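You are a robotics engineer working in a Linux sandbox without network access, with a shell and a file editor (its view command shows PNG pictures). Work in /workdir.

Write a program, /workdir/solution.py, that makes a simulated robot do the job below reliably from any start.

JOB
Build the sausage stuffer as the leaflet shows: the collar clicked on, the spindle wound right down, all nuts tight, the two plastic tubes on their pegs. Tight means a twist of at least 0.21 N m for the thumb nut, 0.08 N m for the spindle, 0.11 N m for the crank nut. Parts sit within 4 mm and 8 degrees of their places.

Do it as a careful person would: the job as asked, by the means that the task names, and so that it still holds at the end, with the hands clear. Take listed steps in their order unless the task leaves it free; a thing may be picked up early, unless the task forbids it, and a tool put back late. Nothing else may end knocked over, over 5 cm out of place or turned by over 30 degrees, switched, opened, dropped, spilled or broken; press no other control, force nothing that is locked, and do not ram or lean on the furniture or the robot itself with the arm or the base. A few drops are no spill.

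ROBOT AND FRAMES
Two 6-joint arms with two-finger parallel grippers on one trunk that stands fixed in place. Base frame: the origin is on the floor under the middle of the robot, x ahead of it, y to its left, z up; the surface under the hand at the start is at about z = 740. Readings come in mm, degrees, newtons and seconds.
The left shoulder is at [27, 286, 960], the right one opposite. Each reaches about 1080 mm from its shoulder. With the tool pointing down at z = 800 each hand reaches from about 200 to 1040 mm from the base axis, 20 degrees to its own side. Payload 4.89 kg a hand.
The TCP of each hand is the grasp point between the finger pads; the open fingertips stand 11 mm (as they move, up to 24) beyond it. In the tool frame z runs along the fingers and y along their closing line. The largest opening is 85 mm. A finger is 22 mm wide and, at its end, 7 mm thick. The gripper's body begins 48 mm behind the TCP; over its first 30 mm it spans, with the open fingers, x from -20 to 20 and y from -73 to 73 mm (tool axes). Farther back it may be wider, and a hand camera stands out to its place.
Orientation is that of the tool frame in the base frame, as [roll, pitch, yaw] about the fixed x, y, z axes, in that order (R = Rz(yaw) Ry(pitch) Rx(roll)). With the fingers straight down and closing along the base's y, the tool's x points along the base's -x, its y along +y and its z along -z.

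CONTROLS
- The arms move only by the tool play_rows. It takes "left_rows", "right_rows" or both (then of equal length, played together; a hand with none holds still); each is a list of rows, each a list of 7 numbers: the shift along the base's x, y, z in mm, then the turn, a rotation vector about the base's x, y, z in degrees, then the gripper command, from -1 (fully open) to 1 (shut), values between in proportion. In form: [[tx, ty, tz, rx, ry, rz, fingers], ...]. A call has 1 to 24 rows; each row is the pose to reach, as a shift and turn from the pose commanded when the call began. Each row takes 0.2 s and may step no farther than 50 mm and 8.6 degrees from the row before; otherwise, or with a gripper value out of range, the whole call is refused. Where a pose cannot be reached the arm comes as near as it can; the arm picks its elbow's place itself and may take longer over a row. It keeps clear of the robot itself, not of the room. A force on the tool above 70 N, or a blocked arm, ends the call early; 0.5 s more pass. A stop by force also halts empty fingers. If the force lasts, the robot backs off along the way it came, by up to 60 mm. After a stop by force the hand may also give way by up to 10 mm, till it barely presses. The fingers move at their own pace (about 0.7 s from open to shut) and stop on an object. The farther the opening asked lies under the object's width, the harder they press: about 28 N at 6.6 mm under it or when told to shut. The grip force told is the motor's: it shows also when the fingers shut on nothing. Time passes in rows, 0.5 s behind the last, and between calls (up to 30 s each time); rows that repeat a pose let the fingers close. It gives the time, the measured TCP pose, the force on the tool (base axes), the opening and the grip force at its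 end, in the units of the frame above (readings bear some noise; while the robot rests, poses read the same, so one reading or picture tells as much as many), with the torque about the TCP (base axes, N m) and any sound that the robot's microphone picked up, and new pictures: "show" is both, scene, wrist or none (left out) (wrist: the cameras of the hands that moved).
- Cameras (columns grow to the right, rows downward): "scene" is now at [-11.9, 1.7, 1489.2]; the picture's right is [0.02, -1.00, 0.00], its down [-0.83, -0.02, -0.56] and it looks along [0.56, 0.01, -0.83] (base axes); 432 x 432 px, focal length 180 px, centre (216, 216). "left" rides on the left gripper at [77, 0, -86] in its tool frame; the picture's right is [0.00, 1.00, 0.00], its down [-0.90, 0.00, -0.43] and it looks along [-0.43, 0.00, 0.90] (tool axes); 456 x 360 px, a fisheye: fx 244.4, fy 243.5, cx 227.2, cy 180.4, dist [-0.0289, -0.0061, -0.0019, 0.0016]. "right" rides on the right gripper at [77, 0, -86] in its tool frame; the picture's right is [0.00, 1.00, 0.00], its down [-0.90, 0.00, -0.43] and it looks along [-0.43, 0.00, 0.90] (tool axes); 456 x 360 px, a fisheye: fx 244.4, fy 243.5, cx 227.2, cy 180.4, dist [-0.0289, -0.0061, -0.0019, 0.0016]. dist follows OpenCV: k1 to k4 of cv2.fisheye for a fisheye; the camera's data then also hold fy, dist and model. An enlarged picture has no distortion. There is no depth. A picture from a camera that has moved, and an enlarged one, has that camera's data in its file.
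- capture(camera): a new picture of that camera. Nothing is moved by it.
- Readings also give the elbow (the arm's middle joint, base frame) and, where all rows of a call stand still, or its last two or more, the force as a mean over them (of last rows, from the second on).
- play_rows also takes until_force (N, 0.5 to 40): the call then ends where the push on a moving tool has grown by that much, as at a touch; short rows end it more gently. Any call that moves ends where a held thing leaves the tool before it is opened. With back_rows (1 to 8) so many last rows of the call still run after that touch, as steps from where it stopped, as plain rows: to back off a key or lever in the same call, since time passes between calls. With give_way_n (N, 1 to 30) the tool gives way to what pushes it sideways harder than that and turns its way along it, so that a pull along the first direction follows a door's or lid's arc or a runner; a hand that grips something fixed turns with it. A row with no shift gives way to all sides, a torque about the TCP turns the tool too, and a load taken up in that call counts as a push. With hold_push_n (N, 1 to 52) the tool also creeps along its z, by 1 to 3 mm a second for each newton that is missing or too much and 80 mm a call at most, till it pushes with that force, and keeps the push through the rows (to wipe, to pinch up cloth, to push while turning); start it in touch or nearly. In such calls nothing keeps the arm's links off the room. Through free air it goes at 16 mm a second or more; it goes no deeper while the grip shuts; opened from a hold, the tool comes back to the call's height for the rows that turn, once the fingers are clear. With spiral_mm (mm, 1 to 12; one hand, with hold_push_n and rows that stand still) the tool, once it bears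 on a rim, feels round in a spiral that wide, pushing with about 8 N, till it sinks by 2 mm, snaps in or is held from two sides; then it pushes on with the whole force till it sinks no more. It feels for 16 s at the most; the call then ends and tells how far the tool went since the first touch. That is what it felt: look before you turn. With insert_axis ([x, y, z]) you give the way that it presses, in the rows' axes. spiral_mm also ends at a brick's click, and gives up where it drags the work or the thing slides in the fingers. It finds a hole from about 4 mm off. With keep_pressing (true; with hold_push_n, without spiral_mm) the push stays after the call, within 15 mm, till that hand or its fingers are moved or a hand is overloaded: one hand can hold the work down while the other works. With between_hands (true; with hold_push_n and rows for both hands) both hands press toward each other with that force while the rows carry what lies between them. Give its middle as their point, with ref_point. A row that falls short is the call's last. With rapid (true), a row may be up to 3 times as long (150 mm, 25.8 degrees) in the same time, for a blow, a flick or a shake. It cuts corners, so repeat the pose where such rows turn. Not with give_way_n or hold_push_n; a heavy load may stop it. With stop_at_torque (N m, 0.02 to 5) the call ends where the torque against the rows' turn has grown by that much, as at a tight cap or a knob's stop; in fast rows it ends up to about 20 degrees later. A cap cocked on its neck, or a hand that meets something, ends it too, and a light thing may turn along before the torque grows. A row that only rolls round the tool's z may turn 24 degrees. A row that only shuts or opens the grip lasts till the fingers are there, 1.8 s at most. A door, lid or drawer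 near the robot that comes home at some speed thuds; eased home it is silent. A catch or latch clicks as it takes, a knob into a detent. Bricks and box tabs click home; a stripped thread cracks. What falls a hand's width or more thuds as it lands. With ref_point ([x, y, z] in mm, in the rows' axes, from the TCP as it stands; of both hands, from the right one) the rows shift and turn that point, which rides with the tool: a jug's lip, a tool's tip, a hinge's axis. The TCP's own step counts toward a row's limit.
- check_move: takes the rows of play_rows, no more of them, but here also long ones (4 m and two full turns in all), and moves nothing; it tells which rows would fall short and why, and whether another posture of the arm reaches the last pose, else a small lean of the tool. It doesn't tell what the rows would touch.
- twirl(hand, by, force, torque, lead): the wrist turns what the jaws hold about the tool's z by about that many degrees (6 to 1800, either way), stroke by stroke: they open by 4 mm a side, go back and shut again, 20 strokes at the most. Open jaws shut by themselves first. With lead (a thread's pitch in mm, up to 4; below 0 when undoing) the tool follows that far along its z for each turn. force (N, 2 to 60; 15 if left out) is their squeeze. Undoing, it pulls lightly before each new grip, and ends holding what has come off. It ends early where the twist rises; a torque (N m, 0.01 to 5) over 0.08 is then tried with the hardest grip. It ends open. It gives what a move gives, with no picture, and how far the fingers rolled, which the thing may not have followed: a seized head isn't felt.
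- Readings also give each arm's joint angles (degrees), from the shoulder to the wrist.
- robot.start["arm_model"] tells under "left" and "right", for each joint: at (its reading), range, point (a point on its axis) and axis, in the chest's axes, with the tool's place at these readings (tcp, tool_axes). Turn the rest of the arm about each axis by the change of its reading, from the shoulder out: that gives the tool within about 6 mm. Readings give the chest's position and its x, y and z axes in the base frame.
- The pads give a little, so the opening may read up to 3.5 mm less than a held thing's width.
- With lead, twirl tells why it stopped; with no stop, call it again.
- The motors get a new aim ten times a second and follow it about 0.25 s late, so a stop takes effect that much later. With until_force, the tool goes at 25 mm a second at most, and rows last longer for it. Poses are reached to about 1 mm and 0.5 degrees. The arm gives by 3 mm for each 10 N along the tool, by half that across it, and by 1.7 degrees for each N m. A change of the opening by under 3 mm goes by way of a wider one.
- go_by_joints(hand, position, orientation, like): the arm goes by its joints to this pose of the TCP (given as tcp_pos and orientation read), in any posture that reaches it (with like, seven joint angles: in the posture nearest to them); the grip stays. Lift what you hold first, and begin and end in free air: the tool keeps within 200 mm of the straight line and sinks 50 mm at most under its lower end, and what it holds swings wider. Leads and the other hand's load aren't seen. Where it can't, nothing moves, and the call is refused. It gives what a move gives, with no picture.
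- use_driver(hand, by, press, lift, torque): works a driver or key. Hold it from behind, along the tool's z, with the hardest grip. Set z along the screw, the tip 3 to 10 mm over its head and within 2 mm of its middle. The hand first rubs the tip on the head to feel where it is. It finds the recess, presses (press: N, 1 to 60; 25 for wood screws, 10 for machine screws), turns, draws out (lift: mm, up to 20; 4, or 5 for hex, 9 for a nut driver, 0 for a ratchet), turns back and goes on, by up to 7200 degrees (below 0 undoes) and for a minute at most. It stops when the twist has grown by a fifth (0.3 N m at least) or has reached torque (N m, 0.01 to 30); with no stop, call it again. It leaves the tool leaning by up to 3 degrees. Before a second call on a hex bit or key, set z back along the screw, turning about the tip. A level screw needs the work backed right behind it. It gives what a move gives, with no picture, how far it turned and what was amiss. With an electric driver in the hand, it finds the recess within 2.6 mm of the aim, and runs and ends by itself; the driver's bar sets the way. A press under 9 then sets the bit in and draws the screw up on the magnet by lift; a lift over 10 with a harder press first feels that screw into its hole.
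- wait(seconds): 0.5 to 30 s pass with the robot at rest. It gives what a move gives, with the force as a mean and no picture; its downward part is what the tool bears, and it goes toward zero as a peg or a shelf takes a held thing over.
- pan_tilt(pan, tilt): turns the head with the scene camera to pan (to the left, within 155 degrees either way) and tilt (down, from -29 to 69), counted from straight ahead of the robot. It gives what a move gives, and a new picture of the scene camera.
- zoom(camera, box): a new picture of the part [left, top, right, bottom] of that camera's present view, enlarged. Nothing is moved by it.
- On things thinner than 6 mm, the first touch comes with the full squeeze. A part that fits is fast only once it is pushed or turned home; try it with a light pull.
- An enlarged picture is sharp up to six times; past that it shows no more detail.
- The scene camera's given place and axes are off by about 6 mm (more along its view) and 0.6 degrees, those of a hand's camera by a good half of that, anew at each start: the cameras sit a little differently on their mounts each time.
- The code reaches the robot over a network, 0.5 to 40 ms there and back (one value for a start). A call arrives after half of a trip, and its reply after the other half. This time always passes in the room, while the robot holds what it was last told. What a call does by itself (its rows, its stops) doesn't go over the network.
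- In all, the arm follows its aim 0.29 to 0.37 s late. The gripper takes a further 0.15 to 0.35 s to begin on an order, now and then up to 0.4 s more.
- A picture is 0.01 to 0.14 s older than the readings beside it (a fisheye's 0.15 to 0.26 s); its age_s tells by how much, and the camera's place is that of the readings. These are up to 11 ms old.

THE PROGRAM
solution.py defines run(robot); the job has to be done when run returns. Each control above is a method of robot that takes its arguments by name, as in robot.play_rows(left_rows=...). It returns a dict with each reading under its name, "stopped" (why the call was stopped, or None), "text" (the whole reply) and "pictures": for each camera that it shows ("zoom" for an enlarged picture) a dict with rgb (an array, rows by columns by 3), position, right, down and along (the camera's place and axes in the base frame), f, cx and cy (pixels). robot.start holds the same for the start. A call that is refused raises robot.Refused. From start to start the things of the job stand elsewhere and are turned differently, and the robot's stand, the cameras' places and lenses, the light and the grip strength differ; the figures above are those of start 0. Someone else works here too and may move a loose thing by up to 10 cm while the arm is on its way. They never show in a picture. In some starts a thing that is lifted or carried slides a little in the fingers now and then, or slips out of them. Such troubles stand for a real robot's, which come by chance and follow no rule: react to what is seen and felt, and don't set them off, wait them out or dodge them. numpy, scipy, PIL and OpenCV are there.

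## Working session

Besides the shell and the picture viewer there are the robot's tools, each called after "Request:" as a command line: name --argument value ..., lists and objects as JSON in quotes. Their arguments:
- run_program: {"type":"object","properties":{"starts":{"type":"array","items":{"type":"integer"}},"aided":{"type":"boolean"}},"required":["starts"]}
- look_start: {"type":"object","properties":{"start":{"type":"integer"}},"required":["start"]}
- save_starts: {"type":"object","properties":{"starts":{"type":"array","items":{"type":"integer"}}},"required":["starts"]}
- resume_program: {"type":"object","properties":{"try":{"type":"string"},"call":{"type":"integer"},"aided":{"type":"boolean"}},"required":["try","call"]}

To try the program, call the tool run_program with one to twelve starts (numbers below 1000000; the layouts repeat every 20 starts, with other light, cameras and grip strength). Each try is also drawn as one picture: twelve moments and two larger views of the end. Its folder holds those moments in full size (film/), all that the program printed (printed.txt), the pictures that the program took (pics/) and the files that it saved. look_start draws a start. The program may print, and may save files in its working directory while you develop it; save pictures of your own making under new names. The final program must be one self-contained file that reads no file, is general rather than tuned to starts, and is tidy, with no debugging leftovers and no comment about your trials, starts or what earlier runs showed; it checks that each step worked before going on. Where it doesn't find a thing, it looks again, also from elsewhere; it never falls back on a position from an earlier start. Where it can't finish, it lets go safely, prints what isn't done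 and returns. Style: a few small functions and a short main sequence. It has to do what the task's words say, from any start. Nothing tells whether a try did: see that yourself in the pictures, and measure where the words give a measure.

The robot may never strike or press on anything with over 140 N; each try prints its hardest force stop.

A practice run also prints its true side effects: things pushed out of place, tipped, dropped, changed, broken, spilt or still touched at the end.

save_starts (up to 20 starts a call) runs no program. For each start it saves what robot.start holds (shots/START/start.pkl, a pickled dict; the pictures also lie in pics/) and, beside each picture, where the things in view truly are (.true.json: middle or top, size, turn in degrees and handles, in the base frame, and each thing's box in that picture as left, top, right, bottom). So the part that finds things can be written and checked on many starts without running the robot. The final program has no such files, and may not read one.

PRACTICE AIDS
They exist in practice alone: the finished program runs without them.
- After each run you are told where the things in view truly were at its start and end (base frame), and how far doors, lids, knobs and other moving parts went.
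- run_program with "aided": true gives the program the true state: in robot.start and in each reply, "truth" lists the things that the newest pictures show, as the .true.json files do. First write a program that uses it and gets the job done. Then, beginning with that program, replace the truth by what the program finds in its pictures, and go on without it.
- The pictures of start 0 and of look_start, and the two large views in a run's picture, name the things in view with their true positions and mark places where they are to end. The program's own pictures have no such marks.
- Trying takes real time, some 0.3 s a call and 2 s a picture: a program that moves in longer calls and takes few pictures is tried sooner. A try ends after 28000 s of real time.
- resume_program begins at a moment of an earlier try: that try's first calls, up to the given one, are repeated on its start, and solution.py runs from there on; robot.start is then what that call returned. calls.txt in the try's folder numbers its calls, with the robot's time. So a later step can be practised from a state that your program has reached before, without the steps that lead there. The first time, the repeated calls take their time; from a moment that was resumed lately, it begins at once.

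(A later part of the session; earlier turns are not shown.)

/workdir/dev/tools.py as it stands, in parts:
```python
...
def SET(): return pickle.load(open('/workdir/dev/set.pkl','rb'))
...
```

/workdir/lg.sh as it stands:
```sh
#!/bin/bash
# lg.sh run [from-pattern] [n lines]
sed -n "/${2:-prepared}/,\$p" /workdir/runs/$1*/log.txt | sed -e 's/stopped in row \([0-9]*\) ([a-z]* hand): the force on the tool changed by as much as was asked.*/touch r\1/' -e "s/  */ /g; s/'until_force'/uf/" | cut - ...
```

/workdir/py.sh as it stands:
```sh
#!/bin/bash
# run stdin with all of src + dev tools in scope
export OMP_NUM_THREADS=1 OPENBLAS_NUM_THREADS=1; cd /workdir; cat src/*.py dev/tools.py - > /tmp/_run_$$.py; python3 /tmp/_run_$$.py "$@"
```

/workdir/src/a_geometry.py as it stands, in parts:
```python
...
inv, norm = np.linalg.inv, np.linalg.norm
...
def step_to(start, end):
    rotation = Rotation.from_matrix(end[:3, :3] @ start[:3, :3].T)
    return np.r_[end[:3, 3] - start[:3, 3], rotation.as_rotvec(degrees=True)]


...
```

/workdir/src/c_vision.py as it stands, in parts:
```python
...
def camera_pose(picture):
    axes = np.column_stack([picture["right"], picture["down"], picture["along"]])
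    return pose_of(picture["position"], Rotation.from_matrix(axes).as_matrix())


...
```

View /workdir/v/leaf0.png

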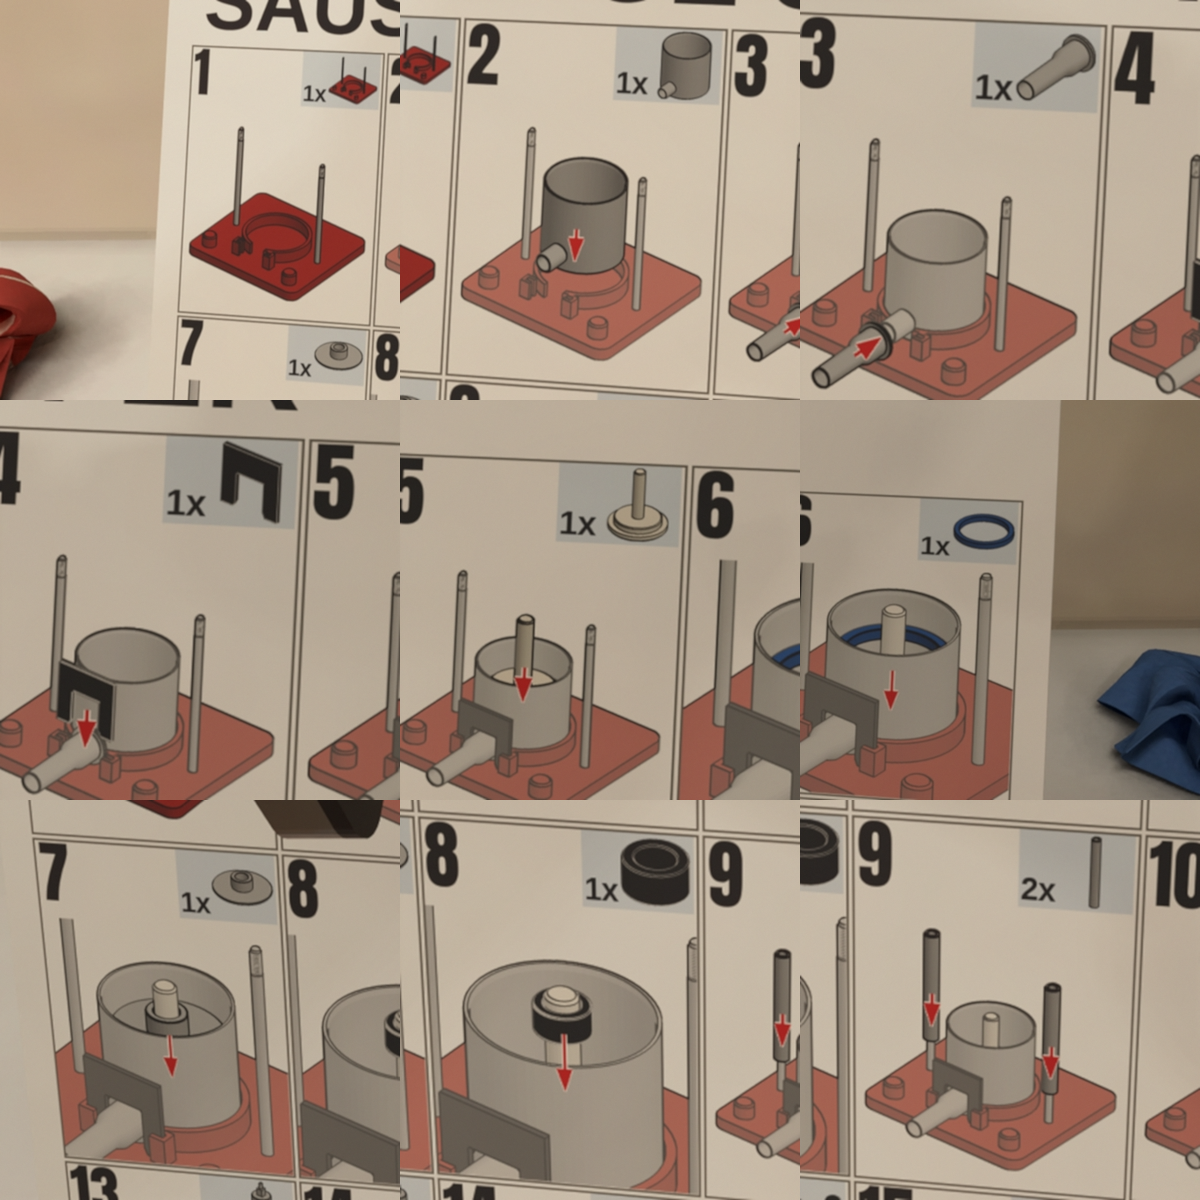

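View /workdir/v/leaf1.png

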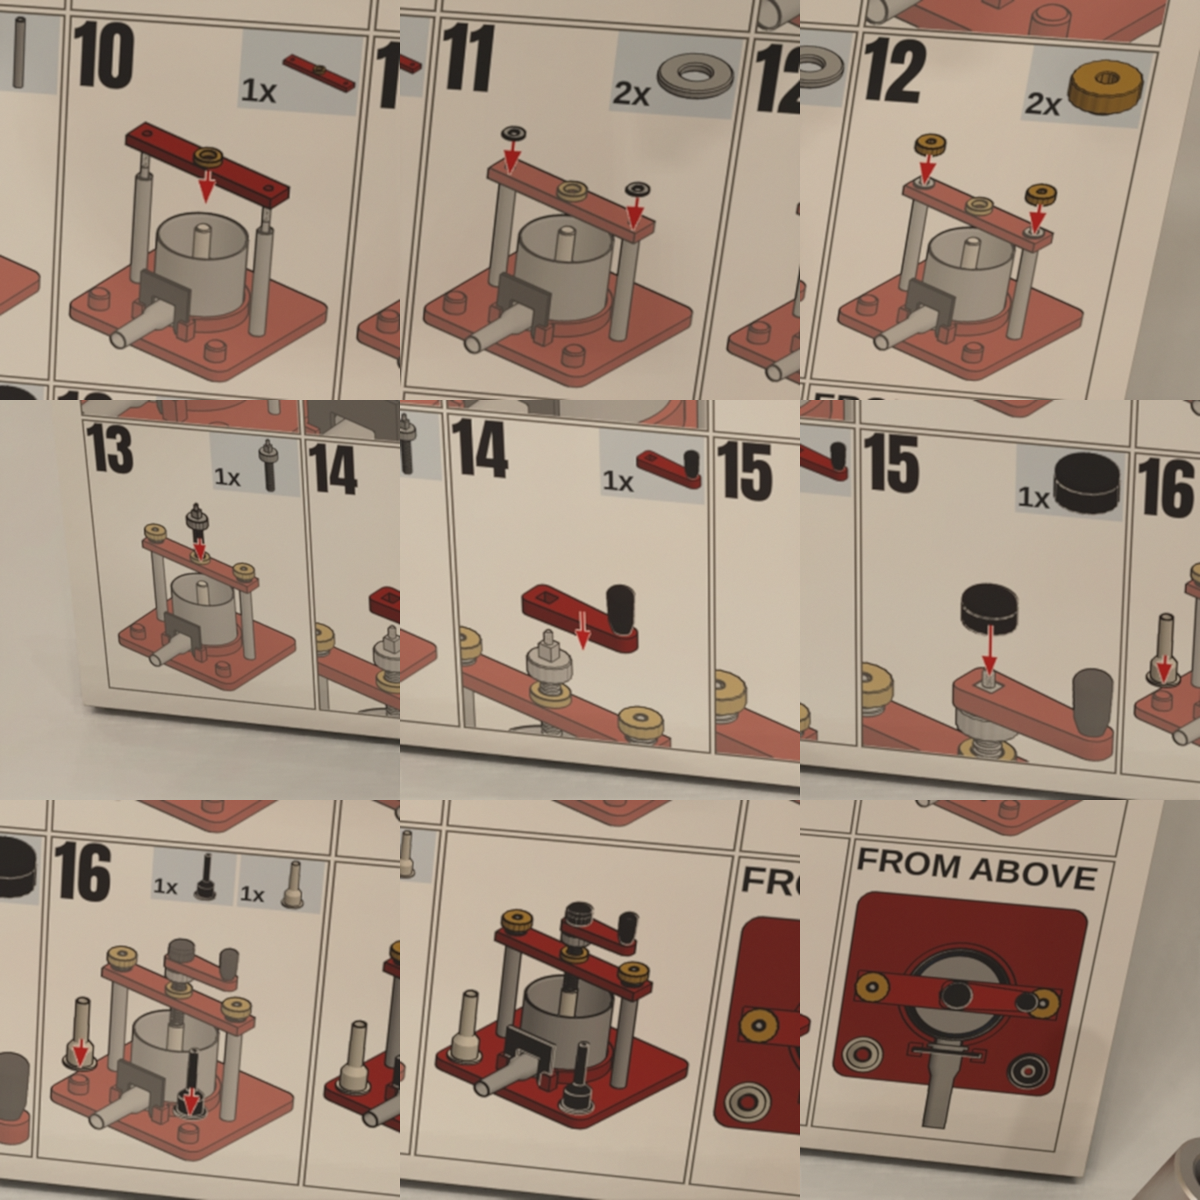

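View /workdir/start0/pics/000_scene.png

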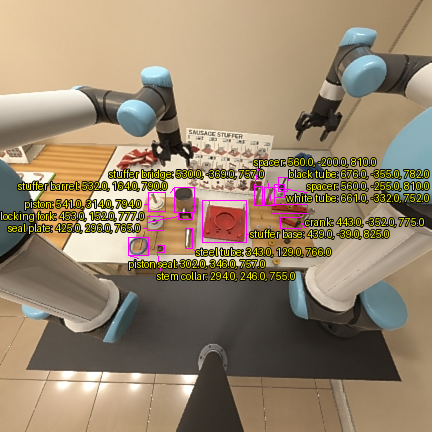

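```bash
cd /workdir; ./lg.sh 019 "===== 5 " 90 260; cat runs/019_start2/printed.txt | head -60
```

```text
 61 352.4 ===== 5 seal plate
 61 352.4 > take seal plate
 62 358.3 24r [ 228.8 -687.8 180.2 -2. 12.5 -36.3] r -> [ 535.3 -374.5 1082.1] F [-0.4 -0.2 0.6] w 58.8 0.1 
 63 360.6 8r [-137.3 -145.6 5.5 4.1 1.8 -14.7] r -> [ 398.6 -519.4 1089.2] F [ 0.2 -0.2 0.4] w 58.8 0.0 
 64 365.0 15r [ 79.5 -177.1 -170.3 -11.2 -20.5 -57. ] l -> [479.5 341.3 918.6] F [ 0.3 -0.5 0.7] w 42.1 0.1 
 66 369.5 18r [ -7.3 -33.9 -0.7 0.1 0.1 90.1] l -> [472.6 308.8 918.4] F [-0.3 -0.3 0.2] w 42.1 0.0 
 67 369.5 fit#10 measure PLATE sup 0.63 moved [ 0.9 -0.2 -1.6 -0.6 -0.4 0. ] at [493.3 320.8 755.1] tilt 0.4
 68 373.2 10r [ 21.1 11.9 -95.7 -7.2 21.5 -25.9] l -> [494.5 320.4 822.1] F [-0.8 -1.3 0.6] w 42.1 0.0 
 69 373.2 fit#11 measure PLATE sup 0.62 moved [-0. -0. -0.1 -0. -0.1 -0. ] at [493.2 320.8 755.1] tilt 0.3
 70 375.9 8r [ -1.1 0.3 -34.4 0.1 -0.2 1.6] l {uf: 4.0} -> [493.7 320.1 787.8] F [ 0.5 -0.4 0.2] w 42.1 0.0 
 71 377.4 2r [0. 0. 0. 0. 0. 0.] l -> [493.6 320.1 787.6] F [0.1 0.3 0.6] w 27.5 25.7 
 72 379.1 5r [ 0. 0. 40. 0. 0. 0.] l -> [492.6 321.1 827.4] F [-0.5 -0.1 -1. ] w 27.5 25.8 
 72 379.1 > hover
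 73 385.6 24r [ 7.7 -347.8 72.7 -0. -0.6 116.9] l -> [499.9 -27.1 902.2] F [ 0.1 0.4 -2.2] w 27.5 25.9 
 74 385.6 fit#12 check_load PLATE sup 0.55 moved [ 0.2 -1.3 -0.5 -0. -0.2 -0. ] at [501.2 -26.7 870.1] tilt 0.2
 75 386.8 2r [ -0.8 -0.2 -15.6 0. 0. 0. ] l -> [499. -27. 885.4] F [-0.8 -0.5 -0.7] w 27.5 26.0 
 75 386.8 > lower
 76 388.7 6r [-0. 0. -7.8 0. 0. 0. ] l {uf: 4.0} -> [499. -27.9 877.6] F [-0.1 0.5 -0.9] w 27.5 26.2 
 77 391.4 10r [ -0. 0. -46. 0. 0. 0.] l {uf: 6.0} -> [499.9 -26.8 830. ] F [ 0.6 0.5 -1.1] w 27.5 25.9 
 78 392.7 3r [-0. 0. -3.4 0. 0. 0. ] l {uf: 4.0} -> [499.9 -27.9 827.1] F [-0.1 -0.3 -1.4] w 27.5 25.5 
 78 392.7 > let_go
 79 394.0 2r [0. 0. 0. 0. 0. 0.] l -> [499.9 -27.9 827.1] F [ 0.6 -0.9 0.3] w 35.0 0.0 
 80 395.7 5r [-0.1 -0.1 57. 0. 0. 0. ] l -> [497.8 -27.5 885.2] F [ 0.6 -0.2 0.6] w 35.0 0.0 
 80 395.7 > inspect seal plate
 81 401.5 24r [ 1.4 -20.8 60. -0.3 -1.9 -157.7] l -> [500.8 -48.3 945.9] F [ 0.5 -0.4 0.5] w 35.0 0.0 
 82 404.4 11r [ 0.3 -7.6 -11.6 -0.5 -1.7 -57.1] l -> [500.7 -55.8 933.1] F [-0.3 1.3 0.8] w 35.0 0.0 
 84 408.6 17r [28.7 28.1 0.5 0.1 0.1 90. ] l -> [530. -27.6 933.7] F [0. 0.4 0. ] w 35.0 0.0 
 85 408.6 fit#13 inspect PLATE sup 0.64 moved [-1.1 0.2 3.6 0.3 0.6 -0.9] at [500.1 -27.3 776.1] tilt 0.9
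 85 408.6 done seal plate [-0.5 -1.7 3.6] tilt 0.8 56s cpu 4
 85 408.6 ===== 6 collar
 85 408.6 > take collar
 86 412.8 14r [-57.5 271. -47.8 4.1 -19.7 23.3] l -> [471.8 242.4 884.9] F [ 0.2 -0.1 0.2] w 41.4 0.0 
 88 417.2 18r [ 5.8 16.3 1. -0.3 -0.1 -90.4] l -> [477.8 259.3 886.9] F [ 0.3 0.4 -0.7] w 41.4 0.0 
 89 417.2 fit#14 measure COLLAR sup 0.67 moved [ 0.5 -0.1 -1.2 5.4 1.4 -1.8] at [483.3 247.6 746.5] tilt 1.4
 90 421.9 16r [ 5.9 -10.2 -75.9 12. 20.8 67.7] l -> [484.3 248.5 812. ] F [ 0.2 0.1 -0.6] w 41.4 0.1 
 91 421.9 fit#15 measure COLLAR sup 0.69 moved [ 0.2 0.1 -0.1 1.2 -1.5 -0.9] at [483.5 247.7 746.5] tilt 1.1
 92 424.7 9r [ -1.4 -0.7 -36. 1.2 -1.5 0.7] l {uf: 4.0} -> [483.2 248.2 776.1] F [ 0.5 -0.1 0.3] w 41.4 0.0 
 93 427.1 2r [0. 0. 0. 0. 0. 0.] l -> [483.2 248.2 776.2] F [0.1 0.2 0.1] w 27.0 31.2 
 94 428.8 5r [ 0. 0. 40. 0. 0. 0.] l -> [483. 248.2 815.5] F [-0.2 -0.6 0.4] w 27.0 31.5 
 94 428.8 > hover
 95 433.2 17r [ 17.7 -275.2 81.6 0.2 1.2 -25.2] l -> [499.7 -25.7 894.6] F [-1.4 -0.3 0.5] w 27.0 31.4 
 96 433.2 fit#16 check_load COLLAR sup 0.67 moved [-0.3 0.5 0.1 -0.2 -0.4 -0. ] at [499.7 -25.3 864.8] tilt 0.3
 97 434.4 2r [ 0.7 -1.5 -10.4 0. 0. 0. ] l -> [500.6 -28. 885.2] F [ 0.8 0. -0.2] w 27.0 31.0 
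 98 435.3 1r [-0.2 0.8 -1. 0. 0. 0. ] l -> [500.5 -27.9 885.1] F [ 0.4 0.2 -0.2] w 27.0 31.5 
 99 436.2 1r [-0.1 0.7 -0.9 0. 0. 0. ] l -> [500.5 -27. 884.3] F [-0.1 0.1 0.7] w 27.0 30.9 
 99 436.2 > lower
 100 438.3 7r [-0. 0. -9.1 0. 0. 0. ] l {uf: 4.0} -> [500.8 -26.1 875.5] F [-0.3 -0.6 -0.7] w 27.0 31.3 
 101 440.8 9r [ -0. 0. -42.3 0. 0. 0. ] l {uf: 6.0} -> [501. -26.1 833. ] F [-0.1 -0.6 0.2] w 27.0 31.4 
 102 442.2 4r [-0. 0. -4.8 0. 0. 0. ] l {uf: 4.0} -> [501. -26.2 828.4] F [0.2 0. 0.7] w 27.0 31.3 
 102 442.2 > let_go
 103 443.9 2r [0. 0. 0. 0. 0. 0.] l -> [501. -26.2 828.4] F [ 0.8 -0.2 -0.5] w 33.7 0.0 
 103 443.9 > click
 104 445.0 2r [ 0. 0. 14. 0. 0. 0.] l -> [500.7 -27.8 842.2] F [ 0.2 -0.2 0.4] w 33.7 0.1 
 105 446.5 2r [0. 0. 0. 0. 0. 0.] l -> [500.7 -27.8 842.2] F [0.2 0.2 0.4] w 18.9 0.1 
 106 448.3 5r [ 0. 0. -12. 0. 0. 0.] l {uf: 4.0} -> [500.2 -26.6 833.6] F [ 0.3 -0.9 1.4] w 18.9 0.1 STOP touch r5
 107 451.4 12r [0. 0. 0. 0. 0. 0.] l {'hold_push_n': 15} -> [500.5 -26.9 833.4] F [-2.7 1.8 13.9] w 18.9 0.3 
 108 454.5 12r [0. 0. 0. 0. 0. 0.] l {'hold_push_n': 35} -> [501. -27.3 833.2] F [-3.6 3.2 33.4] w 20.0 2.1 
 109 456.0 4r [-0.2 0.2 43. 0. 0. 0. ] l -> [499.9 -26.3 860.4] F [ 0.6 -0.2 -0.2] w 18.9 0.0 
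 109 456.0 > inspect collar
 110 459.6 14r [ -0.4 -29.6 88.9 -1.7 -1.4 -67.6] l -> [499.8 -55.4 949.7] F [ 0.4 0.4 -0.7] w 18.9 0.1 
 112 463.8 17r [29.6 27.7 -0.4 -0. 0. 89.9] l -> [529.7 -28.4 948.8] F [-0.1 0. 0.4] w 18.9 0.0 
 113 463.8 fit#17 inspect COLLAR sup 0.71 moved [ 0.6 0.5 2.7 3.4 -1.4 -2.4] at [501.6 -25.4 793.1] tilt 3.7
 113 463.8 done collar [1. 0.2 2.7] tilt 3.7 55s cpu 2
 113 463.8 ===== 7 spacer
 113 463.8 > take spacer
 114 469.5 23r [-129.7 548.4 140.3 -0.1 2.1 0.5] l -> [ 399.5 520.9 1090. ] F [-0.6 0.2 1.4] w 18.9 0.0 
 115 474.1 17r [ 197.4 285.8 -107.7 12.8 -19.5 65.9] r -> [ 596.4 -234.2 981.4] F [ 0.3 -0.4 0. ] w 40.1 0.1 
 117 478.4 17r [-20.8 49. 0.1 0.1 -0.1 -90.1] r -> [ 575.7 -184.7 981.5] F [ 0.7 -0.2 -0.8] w 40.1 0.1 
 118 478.4 fit#18 measure SPACER sup 0.79 moved [-0.2 0.7 0.1 -0. 0.2 -0.1] at [ 610. -198.6 746.8] tilt 0.1
 119 482.8 11r [ 34.5 -13.7 -78.6 1.9 22.6 35.2] r -> [ 609.2 -197.4 902.3] F [0.4 0.3 0.1] w 30.1 0.1 
 120 482.8 fit#19 measure SPACER sup 0.75 moved [ 0. -0. 0.1 0. 0. 0.1] at [ 610. -198.6 746.9] tilt 0.1
 121 485.5 9r [ 1. -1.1 -34.3 0.2 -0.1 1.4] r {uf: 4.0} -> [ 610.7 -199.4 868.3] F [-0.2 -1.1 0.4] w 30.1 0.1 
 122 487.0 2r [0. 0. 0. 0. 0. 0.] r -> [ 610.7 -199.4 868.3] F [ 0.5 -0.6 0.5] w 15.1 26.4 
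 123 488.7 5r [ 0. 0. 40. 0. 0. 0.] r -> [ 611.3 -199.4 907.4] F [0.3 0. 0.6] w 15.1 26.3 
 123 488.7 > hover
 124 492.8 15r [-112. 248. 142.4 -0.1 -0.2 32.4] r -> [ 499.4 47.7 1051.8] F [-0.8 0.9 0. ] w 15.1 25.8 
 125 492.8 fit#20 check_load SPACER sup 0.66 moved [-1. 0.8 0.2 0.2 -0.4 0. ] at [499.6 48.5 930.2] tilt 0.6
 126 493.9 2r [ 0.7 -0.1 -14.8 0. 0.6 0.1] r -> [ 499.4 48.1 1036.3] F [-0.2 0.7 -0.8] w 15.1 25.8 
 127 494.9 1r [ 0.5 -0.6 0.7 0. 0. 0. ] r -> [ 500.5 47.8 1037.2] F [-0.2 -0.1 -0.5] w 15.1 26.4 
 128 495.7 1r [-0.6 -0.3 -0.2 0. 0. 0. ] r -> [ 499.4 47.1 1036.9] F [-0.2 -0.6 0.5] w 15.1 26.0 
 129 496.6 1r [0.5 0.4 0.1 0. 0. 0. ] r -> [ 499.6 48.1 1036.9] F [ 1. 0.1 -0.7] w 15.1 25.9 
 130 497.5 1r [ 0.3 -0.6 0.1 0. 0. 0. ] r -> [ 500.6 48. 1036.4] F [-0.2 -0.2 -0.6] w 15.1 25.7 
 131 498.4 1r [-0.7 -0.5 0.6 0. 0. 0. ] r -> [ 499.5 47.2 1037.6] F [ 0.5 0. -0.7] w 15.1 25.8 
 131 498.4 > lower
 132 500.5 7r [-0. 0. -9.6 0. 0. 0. ] r {uf: 4.0} -> [ 499.4 47.3 1027.9] F [-1.1 0.8 0. ] w 15.1 26.2 
 133 502.1 24r [ -0. 0. -117. 0. 0. 0.] r {uf: 6.0} -> [ 499.4 47.2 1012.8] F [-1.2 -0.1 -1. ] w 15.1 26.3 STOP touch r5
 134 507.6 24r [ -0. 0. -35.8 0. 0. 0. ] r {uf: 4.0} -> [499.4 47.2 977.7] F [ 0.8 0.6 -1.4] w 15.1 25.6 
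 135 513.1 24r [ -0. 0. -35.8 0. 0. 0. ] r {uf: 4.0} -> [499.6 47. 942.1] F [ 0. 1. -0.9] w 14.8 26.2 
 136 518.6 24r [ -0. 0. -35.8 0. 0. 0. ] r {uf: 4.0} -> [500. 47.2 905.9] F [-0.5 2.5 -0.1] w 14.8 26.3 
 137 523.3 21r [ -0. 0. -31.3 0. 0. 0. ] r {uf: 4.0} -> [499.5 47.6 878.7] F [ 0.9 0.6 -1.6] w 14.8 25.9 STOP touch r21
t 1385 cpu 47
```

```bash
cd /workdir; ./py.sh <<'EOF'
# offset between given camera pose and tcp: fit  cam = tcp@M + d
for i in (0,3,7,12):
    for n in ('left','right'):
        d=SET()[i][n]; P=d['cal']+d['survey']
        A=[];b=[];Rs=[]
        for p in P:
            T=p['tcp']; C=camera_pose(p)
            A.append(np.hstack([T[:3,:3],np.eye(3)])); b.append(C[:3,3]-T[:3,3]); Rs.append(step_to(np.eye(4),inv(T)@C)[3:])
        A=np.vstack(A); b=np.concatenate(b); x=np.linalg.lstsq(A,b,rcond=None)[0]
        print(i,n,x,'res',np.abs(A@x-b).max().round(2),'rot spread',np.std(Rs,0), np.mean(Rs,0))
    st=SET()[i]['start']; print('chest',st['chest position'])
EOF
```

```text
0 left [ 76.8    0.01 -86.    -0.25   1.24  -0.78] res 0.4 rot spread [0.06 0.1  0.05] [-20.01 -20.01  88.45]
0 right [ 76.88   0.01 -86.21  -0.45   1.03  -0.61] res 0.27 rot spread [0.08 0.1  0.05] [-20.03 -20.    88.43]
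chest [-0.1, 0.0, 960.0]
3 left [ 76.75  -0.05 -86.37  -1.35  -0.18  -1.13] res 0.31 rot spread [0.03 0.03 0.03] [-20.   -19.99  88.42]
3 right [ 76.52  -0.07 -86.74  -1.21  -0.51  -1.33] res 0.19 rot spread [0.05 0.06 0.02] [-19.98 -19.99  88.41]
chest [0.1, -0.1, 959.7]
7 left [ 76.76  -0.03 -86.38  -0.83  -0.62  -0.85] res 0.31 rot spread [0.03 0.06 0.01] [-19.97 -19.98  88.41]
7 right [ 76.9    0.01 -85.68  -0.64  -0.84   0.03] res 0.29 rot spread [0.04 0.03 0.02] [-20.   -19.97  88.41]
chest [-0.1, -0.1, 960.0]
12 left [ 76.76  -0.06 -86.46  -0.89  -0.92  -1.21] res 0.3 rot spread [0.02 0.04 0.03] [-20.04 -19.94  88.29]
12 right [ 76.7   -0.02 -86.48  -0.68  -1.1   -0.97] res 0.51 rot spread [0.04 0.05 0.02] [-20.02 -19.95  88.3 ]
chest [-0.0, -0.1, 959.9]
```

```bash
cd /workdir; head -c 1500 runs/019_start2/calls.txt; echo; grep -l "zoom" runs/*/printed.txt | head; cat runs/020_start2/printed.txt | head -60; cat runs/020_start2/solution.py | tail -30 | cut -c1-200; ls runs/019_start2/pics | head -5; cat runs/019_start2/pics/$(ls runs/019_start2/pics | grep json | sed -n 5p)
```

```text
1 3.8 s play_rows
2 6.7 s play_rows
3 6.7 s capture
4 6.7 s zoom
5 8.9 s capture
6 8.9 s zoom
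7 14.4 s play_rows
8 14.4 s zoom
9 17.8 s play_rows
10 17.8 s zoom
11 20.8 s play_rows
12 20.8 s zoom
13 23.9 s play_rows
14 23.9 s zoom
15 27.7 s play_rows
16 27.7 s zoom
17 33.4 s play_rows
18 33.4 s zoom
19 37.4 s play_rows
20 37.4 s zoom
21 41.3 s play_rows
22 41.3 s zoom
23 52.4 s play_rows
24 57.2 s play_rows
25 57.2 s zoom
26 60.6 s play_rows
27 60.6 s zoom
28 63.5 s play_rows
29 63.5 s zoom
30 66.7 s play_rows
31 66.7 s zoom
32 70.3 s play_rows
33 70.3 s zoom
34 76.1 s play_rows
35 76.1 s zoom
36 80.1 s play_rows
37 80.1 s zoom
38 84.1 s play_rows
39 84.1 s zoom
40 110.7 s play_rows
41 116.2 s play_rows
42 116.2 s zoom
43 120.3 s play_rows
44 120.3 s zoom
45 121.4 s play_rows
46 122.3 s play_rows
47 123.2 s play_rows
48 124.1 s play_rows
49 126.2 s play_rows
50 127.7 s play_rows
51 129.3 s play_rows
52 133.6 s play_rows
53 133.6 s zoom
54 134.8 s play_rows
55 135.7 s play_rows
56 137.8 s play_rows
57 138.8 s play_rows
58 140.6 s play_rows
59 142.1 s play_rows
60 143.4 s play_rows
61 146.8 s play_rows
62 146.8 s zoom
63 151.1 s play_rows
64 151.1 s zoom
65 155.9 s play_rows
66 155.9 s zoom
67 159.9 s play_rows
68 159.9 s zoom
69 162.7 s play_rows
70 164.2 s play_rows
71 165.9 s play_rows
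72 168.7 s play_rows
73 168.7 s zoom
74 169.9 s play_rows
75 170.8 s play_rows
76 172.7 s play_rows
77 178.3 s play_rows
78 179.5 s play_rows
79 180.9 s play_rows
80 183.2 s play_rows
81 184.7
every row is in reach
{'stopped': None, 'every row is in reach': '', 'pictures': {}}
own side right ys (100, 170, 240, 310, 380, 450, 520)
270 ...  ...  ...  bbb  bbb  bbb  bbb
300 ...  ...  ...  bbb  bbb  bbb  bbb
330 ...  ...  ...  ...  bbb  bbb  ...
360 ...  ...  ...  ...  ...  ...  ...
390 ...  ...  ...  ...  ...  ...  ...
other side, park 400,520 right ys (170, 260, 350, 440)
270 ...  ooo  ooo  ooo
310 ...  o..  o..  ooo
350 ...  ...  ...  ooo
450 ...  ...  ...  jjj
600 ...  ...  jjj  jjj
other side, park 450,680 right ys (170, 260, 350, 440)
270 ...  ooo  ooo  ooo
310 ...  o..  ooo  jjj
350 ...  ...  ...  jjj
450 ...  ...  ...  jjj
600 ...  ...  jjj  jjj
. every row is in reach
b right hand would fall short: row 3 (row 3: the arm would meet the robot's body; short by 14.0 mm and 0.0 degrees; no clear posture reaches the last pose from here; it does with the tool turned by [0.0, 15.0, 0.0] degrees about the base axes)
o right hand would fall short: row 2, 3 (row 2: the arm would meet the other arm; short by 184.0 mm and 0.0 degrees; no clear posture reaches the last pose from here; it does with the tool turned by [0.0, 15.0, 0.0] degrees about the base axes)
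j right hand would fall short: row 1, 2, 3 (row 1: joint 3 at its end (1 is at the shoulder); short by 162.0 mm and 15.0 degrees; no clear posture reaches the last pose from here)
    bench.unseen.pose = None


def run(robot):
    bench = Bench(robot)
    prepare(bench)
    for part in bench.parts:
        install(bench, part)
def run(robot):
    import pickle,re
    b=Bench(robot); out={}
    for h in b.hands.values(): b.park(h)
    print(robot.check_move(right_rows=[[0,0,-300,0,0,0,-1],[-70,120,-310,0,0,0,-1]])['text'][:900])
    r=robot.check_move(right_rows=[[0,0,-300,0,0,0,-1],[-70,120,-310,0,0,0,-1]]); print({k:v for k,v in r.items() if k!='text'})
    def ok(h,T):
        rows=[[*step_to(h.pose,shift(z=dz)@T).tolist(),0] for dz in (250,60,0)]
        t=robot.check_move(**{h.name+'_rows':rows})['text']
        m=re.findall(r'row (\d)',t); c='.'
        if m: c='b' if 'body' in t else 'o' if 'other arm' in t else 's' if 'itself' in t else 'j' if 'joint' in t else 'x'
        out[c]=t
        return c
    R,L=b.hands[-1],b.hands[1]
    def table(h,sign,label,xs=(270,300,330,360,390),ys=(100,170,240,310,380,450,520),yaws=(0,90,-90)):
        print(label,h.name,'ys',ys)
        for x in xs: print(x,'  '.join(''.join(ok(h,shift(x,sign*y,770)@turn('z',a)@DOWN) for a in yaws) for y in ys))
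    table(R,-1,'own side')
    table(R,1,'other side, park 400,520',xs=(270,310,350,450,600),ys=(170,260,350,440))
    L.travel(shift(450,680,1150)@DOWN,b.terrain())
    table(R,1,'other side, park 450,680',xs=(270,310,350,450,600),ys=(170,260,350,440))
    for k,v in out.items(): print(k,v[:400])
122_zoom.json
122_zoom.png
124_zoom.json
124_zoom.png
126_zoom.json
{"position": [452.9, 112.2, 980.9], "right": [0.9971, -0.0768, 0.001], "down": [-0.0498, -0.6371, 0.7691], "along": [-0.0585, -0.7669, -0.6391], "f": 733.1, "cx": 226.2, "cy": 455.0, "age_s": 0.199}
```

```bash
cd /workdir; ./lg.sh 019 "===== 12 " 140 330 | grep -v "fit#" | head -120
```

```text
 233 706.6 ===== 12 thumb nut
 233 706.6 > take thumb nut
 234 710.7 13r [-168.2 -199.7 -156.3 -2.7 0.7 -16.2] r -> [ 329.1 -332.6 888.2] F [ 0.1 -0.5 -0.7] w 43.6 0.0 
 236 715.2 18r [ -4.8 15.9 2. 0.3 0.2 -90.3] r -> [ 324.6 -316.9 891.6] F [ 0.1 -0.2 0.2] w 43.6 0.0 
 238 718.9 9r [ 9.9 -2.3 -79. 4.1 20.3 17.1] r -> [ 335.1 -318.1 811.7] F [ 1.1 -0.6 -0.1] w 43.6 0.0 
 240 721.6 9r [ 0.1 -2.4 -33.9 1.1 1. 0.9] r {uf: 4.0} -> [ 334.5 -322.4 778.6] F [ 0.4 -0.2 0.5] w 43.6 0.2 
 241 724.0 2r [0. 0. 0. 0. 0. 0.] r -> [ 334.5 -322.4 778.7] F [-0.7 0.9 0.4] w 28.2 31.1 
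 242 725.7 5r [ 0. 0. 40. 0. 0. 0.] r -> [ 334.2 -321.5 818.8] F [-0.4 0.4 -0.8] w 28.2 31.1 
 242 725.7 > hover
 243 730.4 18r [164.4 370. 136.6 0.7 0.1 2.1] r -> [499.7 49.7 954.1] F [ 0.8 0.3 -0.7] w 28.2 31.6 
 245 731.6 2r [ -1.1 -2.3 -11.5 -0. 0.5 0.1] r -> [498.5 47.1 943.4] F [ 0.7 0.2 -1.2] w 28.2 31.6 
 246 734.0 10r [ 0. 0. -14. 0. 0. 0.] r {uf: 4} -> [498.9 47.5 934.2] F [0.1 0.9 0.5] w 28.2 31.8 STOP touch r9
 246 734.0 touch at height 12.607997255087753 roll 39.5
 247 736.6 10r [ 0. 0. 0. -0.9 0.1 -170.5] r {'hold_push_n': 3} -> [498. 47.2 931.2] F [0.8 3.2 0.4] w 29.4 28.7 
 247 736.6 back: height 9.610345178330931 roll -149.5
 248 739.4 6r [ 0. 0. 0. -0.2 0.2 -100. ] r {'hold_push_n': 3, 'stop_at_torque': 0.05} -> [499.3 48.9 930.7] F [4.9 8.5 1.3] w 28.6 26.9 
 248 739.4 height 9.11575279218307 roll -50.5
 249 741.2 6r [ 0. 0. 0. 0.2 0.9 -100. ] r {'hold_push_n': 3, 'stop_at_torque': 0.05} -> [500.6 46.8 930.3] F [5.7 2.2 3. ] w 28.1 27.0 
 249 741.2 height 8.726039074506243 roll 49.4
 250 743.1 6r [ 0. 0. 0. 0.8 0.9 -100. ] r {'hold_push_n': 3, 'stop_at_torque': 0.05} -> [498.3 45.8 929.8] F [-0.2 -3. 3.4] w 28.1 26.7 
 250 743.1 height 8.213094071414293 roll 149.5
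 251 795.6 twirl r {'by': 720, 'force': 15, 'lead': 2, 'torque': 0.3} -> [498.6 46.8 927.8] F [0.4 0.8 0.7] w 44.1 0.0 fingers rolled: 720.0 strokes: 5
 251 795.6 torque right_torque: [-0.02, -0.03, 0.0] roll 150.1
 251 795.6 height 6.232141682362432
 252 848.5 twirl r {'by': 720, 'force': 15, 'lead': 2, 'torque': 0.3} -> [498.6 47.1 926. ] F [ 0. 0.1 -0.1] w 44.1 0.2 fingers rolled: 720.0 strokes: 5
 252 848.5 torque right_torque: [-0.03, 0.01, 0.02] roll 149.6
 252 848.5 height 4.42828351622418
 253 898.8 twirl r {'by': 720, 'force': 15, 'lead': 2, 'torque': 0.3} -> [499. 47.3 924. ] F [-0.9 1.2 0.8] w 42.4 0.0 STOP the twist at the wrist rose to the torque asked for fingers rolled: 483.0 strokes: 5
 253 898.8 torque right_torque: [-0.01, 0.05, 0.0] roll 43.1
 253 898.8 height 2.442607609442593
 253 898.8 > let_go
 254 900.3 2r [0. 0. 0. 0. 0. 0.] r -> [499. 47.3 924. ] F [0.4 0.6 0.3] w 36.8 0.2 
 255 901.6 3r [-1.1 0.2 35. 0. 0. 0. ] r -> [497.5 47.5 959. ] F [ 0.1 -0.2 -0.2] w 36.8 0.0 
 255 901.6 > inspect thumb nut
 256 904.1 9r [-31.4 -0.8 92. -1.1 -23.2 9.6] r -> [ 465.3 45.5 1051.7] F [-1. 0. 0.4] w 36.8 0.0 
 258 908.5 18r [ 35.5 -30.1 -0.7 -0.1 -0.1 89.9] r -> [ 503.3 16.8 1050.7] F [-0.4 0.1 -0.7] w 36.8 0.0 
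 259 908.5 done thumb nut [0.1 0.2 5.3] tilt 1.2 202s cpu 3
 259 908.5 ===== 13 thumb nut
 259 908.5 > take thumb nut
 260 912.7 13r [-136.6 -185.1 -165.1 -2.9 0.2 -6.1] r -> [ 364.4 -167.4 884.8] F [-0.3 -0.2 -0.4] w 44.1 0.1 
 262 917.1 18r [ -9.5 11.5 0.8 -0.1 0.4 -90.3] r -> [ 356.1 -157.3 886.1] F [-0.1 0.1 -0.5] w 44.1 0.0 
 264 922.4 21r [ 10.5 42.8 -95.3 -52.2 56.2 83.5] r -> [ 366.6 -114.1 790.3] F [0. 0.2 1. ] w 44.1 0.1 
 266 925.0 8r [ 0.1 -26.5 -22.5 0. 0.1 0.3] r {uf: 4.0} -> [ 366.1 -140.6 768.6] F [-0.2 0.1 0.4] w 44.1 0.1 
 267 926.7 2r [0. 0. 0. 0. 0. 0.] r -> [ 366.2 -140.7 768.6] F [-0.3 0.2 0.2] w 30.0 28.9 
 268 928.4 5r [ 0. 0. 40. 0. 0. 0.] r -> [ 365.9 -140.6 809.1] F [ 0.1 0.8 -0.6] w 30.0 28.9 
 268 928.4 > hover
 269 934.2 22r [135.6 41. 145.9 37. -36.6 -85.4] r -> [502.1 -98.8 953. ] F [-0.2 -0.4 -1.7] w 30.0 29.2 
 271 935.4 2r [ -0.1 -2.1 -10.6 0. -1.3 -0. ] r -> [ 502.7 -101.2 942.7] F [ 0.9 -0.4 -0.1] w 30.0 28.8 
 272 936.3 1r [-0.8 0.1 -0.3 0. 0. 0. ] r -> [ 501.7 -101.5 942.7] F [-0.2 -0.9 -2. ] w 30.0 28.8 
 273 938.3 10r [ 0. 0. -14. 0. 0. 0.] r {uf: 4} -> [ 501.6 -100.6 935.9] F [ 2.2 3.8 -2.3] w 30.0 29.2 STOP touch r8
 273 938.3 touch at height 14.523118954719745 roll 20.5
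 274 940.8 9r [ 0. 0. 0. -4.1 -1. 170.4] r {'hold_push_n': 3} -> [ 501.2 -100.8 932.8] F [1.4 2.6 1.5] w 29.8 27.2 
 274 940.8 back: height 11.410656717111749 roll -149.5
 275 943.5 6r [ 0. 0. 0. 2.5 1.2 -100. ] r {'hold_push_n': 3, 'stop_at_torque': 0.05} -> [502.3 -99.8 932.5] F [4.2 7.6 2.1] w 28.3 25.0 
 275 943.5 height 11.092926912867071 roll -50.7
 276 945.6 6r [ 0. 0. 0. 2.8 2. -99.9] r {'hold_push_n': 3, 'stop_at_torque': 0.05} -> [ 502.8 -102. 931.4] F [4.9 3.4 1.7] w 28.6 25.4 
 276 945.6 height 10.079440127509425 roll 49.1
 277 947.5 6r [ 0. 0. 0. 2.4 2.7 -99.9] r {'hold_push_n': 3, 'stop_at_torque': 0.05} -> [ 501.5 -101.9 931. ] F [3. 1. 1.8] w 28.1 25.0 
 277 947.5 height 9.657937183034171 roll 149.3
 278 1001.3 twirl r {'by': 720, 'force': 15, 'lead': 2, 'torque': 0.3} -> [ 501.9 -101.5 928.7] F [ 0.1 0.4 -0.4] w 44.2 0.1 fingers rolled: 720.0 strokes: 5
 278 1001.3 torque right_torque: [0.0, 0.03, -0.02] roll 149.2
 278 1001.3 height 7.35047397127294
 279 1054.5 twirl r {'by': 720, 'force': 15, 'lead': 2, 'torque': 0.3} -> [ 501.5 -101.4 927.4] F [-0.7 0.7 0. ] w 44.2 0.1 fingers rolled: 720.0 strokes: 5
 279 1054.5 torque right_torque: [-0.03, 0.0, 0.03] roll 148.9
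 279 1054.5 height 6.080807835786114
 280 1104.3 twirl r {'by': 720, 'force': 15, 'lead': 2, 'torque': 0.3} -> [ 502.1 -101.1 926.5] F [-0.1 0.6 -1.1] w 42.9 0.0 STOP the twist at the wrist rose to the torque asked for fingers rolled: 483.0 strokes: 5
 280 1104.3 torque right_torque: [-0.01, -0.01, -0.01] roll 41.6
 280 1104.3 height 5.175369267069961
 280 1104.3 > let_go
 281 1106.3 2r [0. 0. 0. 0. 0. 0.] r -> [ 502.1 -101.1 926.5] F [0.2 0. 0.7] w 36.7 0.0 
 282 1107.6 3r [-1.3 -0.7 35. 0. 0. 0. ] r -> [ 500.7 -102.2 962. ] F [0.2 0.3 0.5] w 36.7 0.0 
 282 1107.6 > inspect thumb nut
 283 1110.2 9r [-31.3 7.3 89. -7.6 -22.1 10.6] r -> [ 468.3 -95.4 1050.3] F [0.3 0. 0.1] w 36.7 0.0 
 285 1114.6 18r [ 29.2 -36.9 0.7 -0.2 -0.1 90.3] r -> [ 498.9 -131.3 1051.7] F [-0.1 0.4 0.3] w 36.7 0.1 
 286 1114.6 done thumb nut [0.4 0.1 5.1] tilt 1.5 206s cpu 3
 286 1114.6 ===== 14 spindle
 286 1114.6 > take spindle
 287 1119.4 16r [ -72.1 -388.9 -102. -2.6 1.7 -48.2] r -> [ 426.2 -520.2 948.3] F [0. 0.6 1. ] w 43.0 0.0 
 289 1123.8 18r [ 8.6 41.4 1.4 -0. -0. -89.9] r -> [ 435.7 -479.1 951.6] F [-0.5 0.7 -0.9] w 43.0 0.1 
 291 1127.5 10r [ 17.7 -23.6 -90.1 15.5 16.1 24. ] r -> [ 453.7 -503. 860.9] F [0.1 0.4 0.5] w 43.0 0.1 
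 293 1130.2 8r [ -0.3 -0.1 -34.6 0.5 0.2 -0.5] r {uf: 4.0} -> [ 452.2 -502.9 826.5] F [-0.4 0.7 -0.5] w 43.0 0.0 
 294 1131.7 2r [0. 0. 0. 0. 0. 0.] r -> [ 452.2 -503. 826.5] F [-0.4 0.2 -0.2] w 29.5 27.6 
 295 1133.4 5r [ 0. 0. 40. 0. 0. 0.] r -> [ 452.8 -502.8 865.7] F [-0.1 1. -1.6] w 29.5 27.2 
 295 1133.4 > hover
 296 1138.9 21r [ 46.9 476.7 137.8 0.1 -0.7 61.5] r -> [ 499.4 -25.4 1003.8] F [-0.7 -0.4 -0.5] w 29.5 28.2 
 298 1140.1 2r [ -0. -2. -13. -0.3 0.8 -0.3] r -> [499.5 -27.3 991.4] F [-0.5 0.5 -1.1] w 29.5 27.7 
 299 1141.0 1r [-0.5 0.1 -0.6 0. 0. 0. ] r -> [499.5 -27.5 989.9] F [ 0.1 0.3 -1.2] w 29.5 27.5 
 300 1141.9 1r [-0.5 0.3 0.9 0. 0. 0. ] r -> [498.4 -27.4 990.7] F [-0.8 -0.1 -1.5] w 29.5 27.7 
 301 1142.8 1r [0.6 0.2 0.1 0. 0. 0. ] r -> [498.5 -27.5 990.9] F [ 0.1 -0.7 -0.9] w 29.5 27.6 
 302 1143.7 1r [ 0.5 0.3 -0.1 0. 0. 0. ] r -> [499.5 -27.5 991.3] F [ 0.9 -1. -2.2] w 29.5 28.0 
 303 1145.2 10r [ 0. 0. -14. 0. 0. 0.] r {uf: 4} -> [499.9 -26.9 986.9] F [-0.5 0.8 -2.3] w 28.9 27.8 STOP touch r5
 303 1145.2 touch at height 50.593138548360315 roll 0.5
 304 1147.6 8r [ 0. 0. 0. 1.7 0.6 150.5] r {'hold_push_n': 3} -> [499.9 -26.4 989.5] F [0.6 0.5 4.3] w 28.9 27.1 
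 304 1147.6 back: height 53.2655270614609 roll -149.1
 305 1150.3 6r [ 0. 0. 0. -1.1 -0.3 -100. ] r {'hold_push_n': 3, 'stop_at_torque': 0.05} -> [501.3 -25.6 986.4] F [ 5.5 2.3 -0.5] w 28.9 26.3 
 305 1150.3 height 50.13056390052907 roll -49.8
 306 1152.2 6r [ 0. 0. 0. -0.7 0.1 -100. ] r {'hold_push_n': 3, 'stop_at_torque': 0.05} -> [501.8 -27.2 982.8] F [ 6.4 -0.3 -1.7] w 28.9 27.0 
 306 1152.2 height 46.53098319408683 roll 50.0
 307 1154.1 6r [ 0. 0. 0. 0.3 0.6 -100. ] r {'hold_push_n': 3, 'stop_at_torque': 0.05} -> [499.9 -27.3 979.6] F [ 2. -2.3 0.5] w 28.9 26.8 
 307 1154.1 height 43.28883655653324 roll 150.0
 308 1207.0 twirl r {'by': 720, 'force': 15, 'lead': 2, 'torque': 0.15} -> [501.2 -26.2 961.5] F [-0.5 0.3 -1. ] w 43.4 0.0 fingers rolled: 720.0 strokes: 5
 308 1207.0 torque right_torque: [-0.03, -0.02, 0.0] roll 149.9
 308 1207.0 height 25.206046939131312
 309 1255.2 twirl r {'by': 720, 'force': 15, 'lead': 2, 'torque': 0.15} -> [500.7 -26.7 949.4] F [ 0.1 0.3 -0.3] w 43.3 0.1 STOP the twist at the wrist rose to the torque asked for fingers rolled: 406.0 strokes: 5
 309 1255.2 torque right_torque: [-0.04, 0.05, -0.01] roll -11.0
 309 1255.2 height 13.22193664734013
 309 1255.2 > let_go
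 310 1256.5 2r [0. 0. 0. 0. 0. 0.] r -> [500.7 -26.7 949.4] F [-0.7 -0.7 0.8] w 36.1 0.0 
 311 1257.8 3r [-0.6 -0.6 35. 0. 0. 0. ] r -> [500.1 -28. 984.3] F [ 0.4 -0.8 0.8] w 36.1 0.1 
 311 1257.8 > inspect spindle
 312 1261.0 12r [-32.5 3.7 65.3 7.4 -23. -42.1] r -> [ 467.9 -22.9 1049.8] F [0.3 0.6 0.6] w 36.1 0.0 
 314 1265.5 18r [ 31.5 -35.7 -0.2 0.1 -0.2 90. ] r -> [ 499.8 -58.6 1049.1] F [-0.3 -0.1 -1. ] w 36.1 0.1 
 315 1265.5 done spindle [1.5 0.3 3.5] tilt 0.9 151s cpu 3
 315 1265.5 ===== 15 crank
 315 1265.5 > take crank
 316 1270.3 17r [ 24.9 -427.8 -125.1 -2.9 1.5 -47.6] r -> [ 523.7 -485.9 924.4] F [ 0.1 -0.2 -0.9] w 41.1 0.0 
 318 1274.8 18r [ 4.2 40.8 -0.4 0.4 -0.1 -90. ] r -> [ 528.1 -446.1 924. ] F [0.4 0.5 0.3] w 41.1 0.0 
 319 1274.8 TROUBLE take there is no room to grip the crank
 319 1274.8 FAILED there is no room to grip the crank
 320 1277.1 7r [ 0. 0. 60. 0. 0. 0.] r -> [ 528.6 -447.2 984.7] F [-0.1 0.2 0.4] w 41.1 0.2 
```

```bash
cd /workdir; ./lg.sh 018 "===== 0 " 60 220 | cut -c1-200
```

```text
(no output)
```

```bash
cd /workdir; grep -n "barrel" -A32 runs/018_start2/log.txt | cut -c1-220 | head -90
```

```text
(no output)
```

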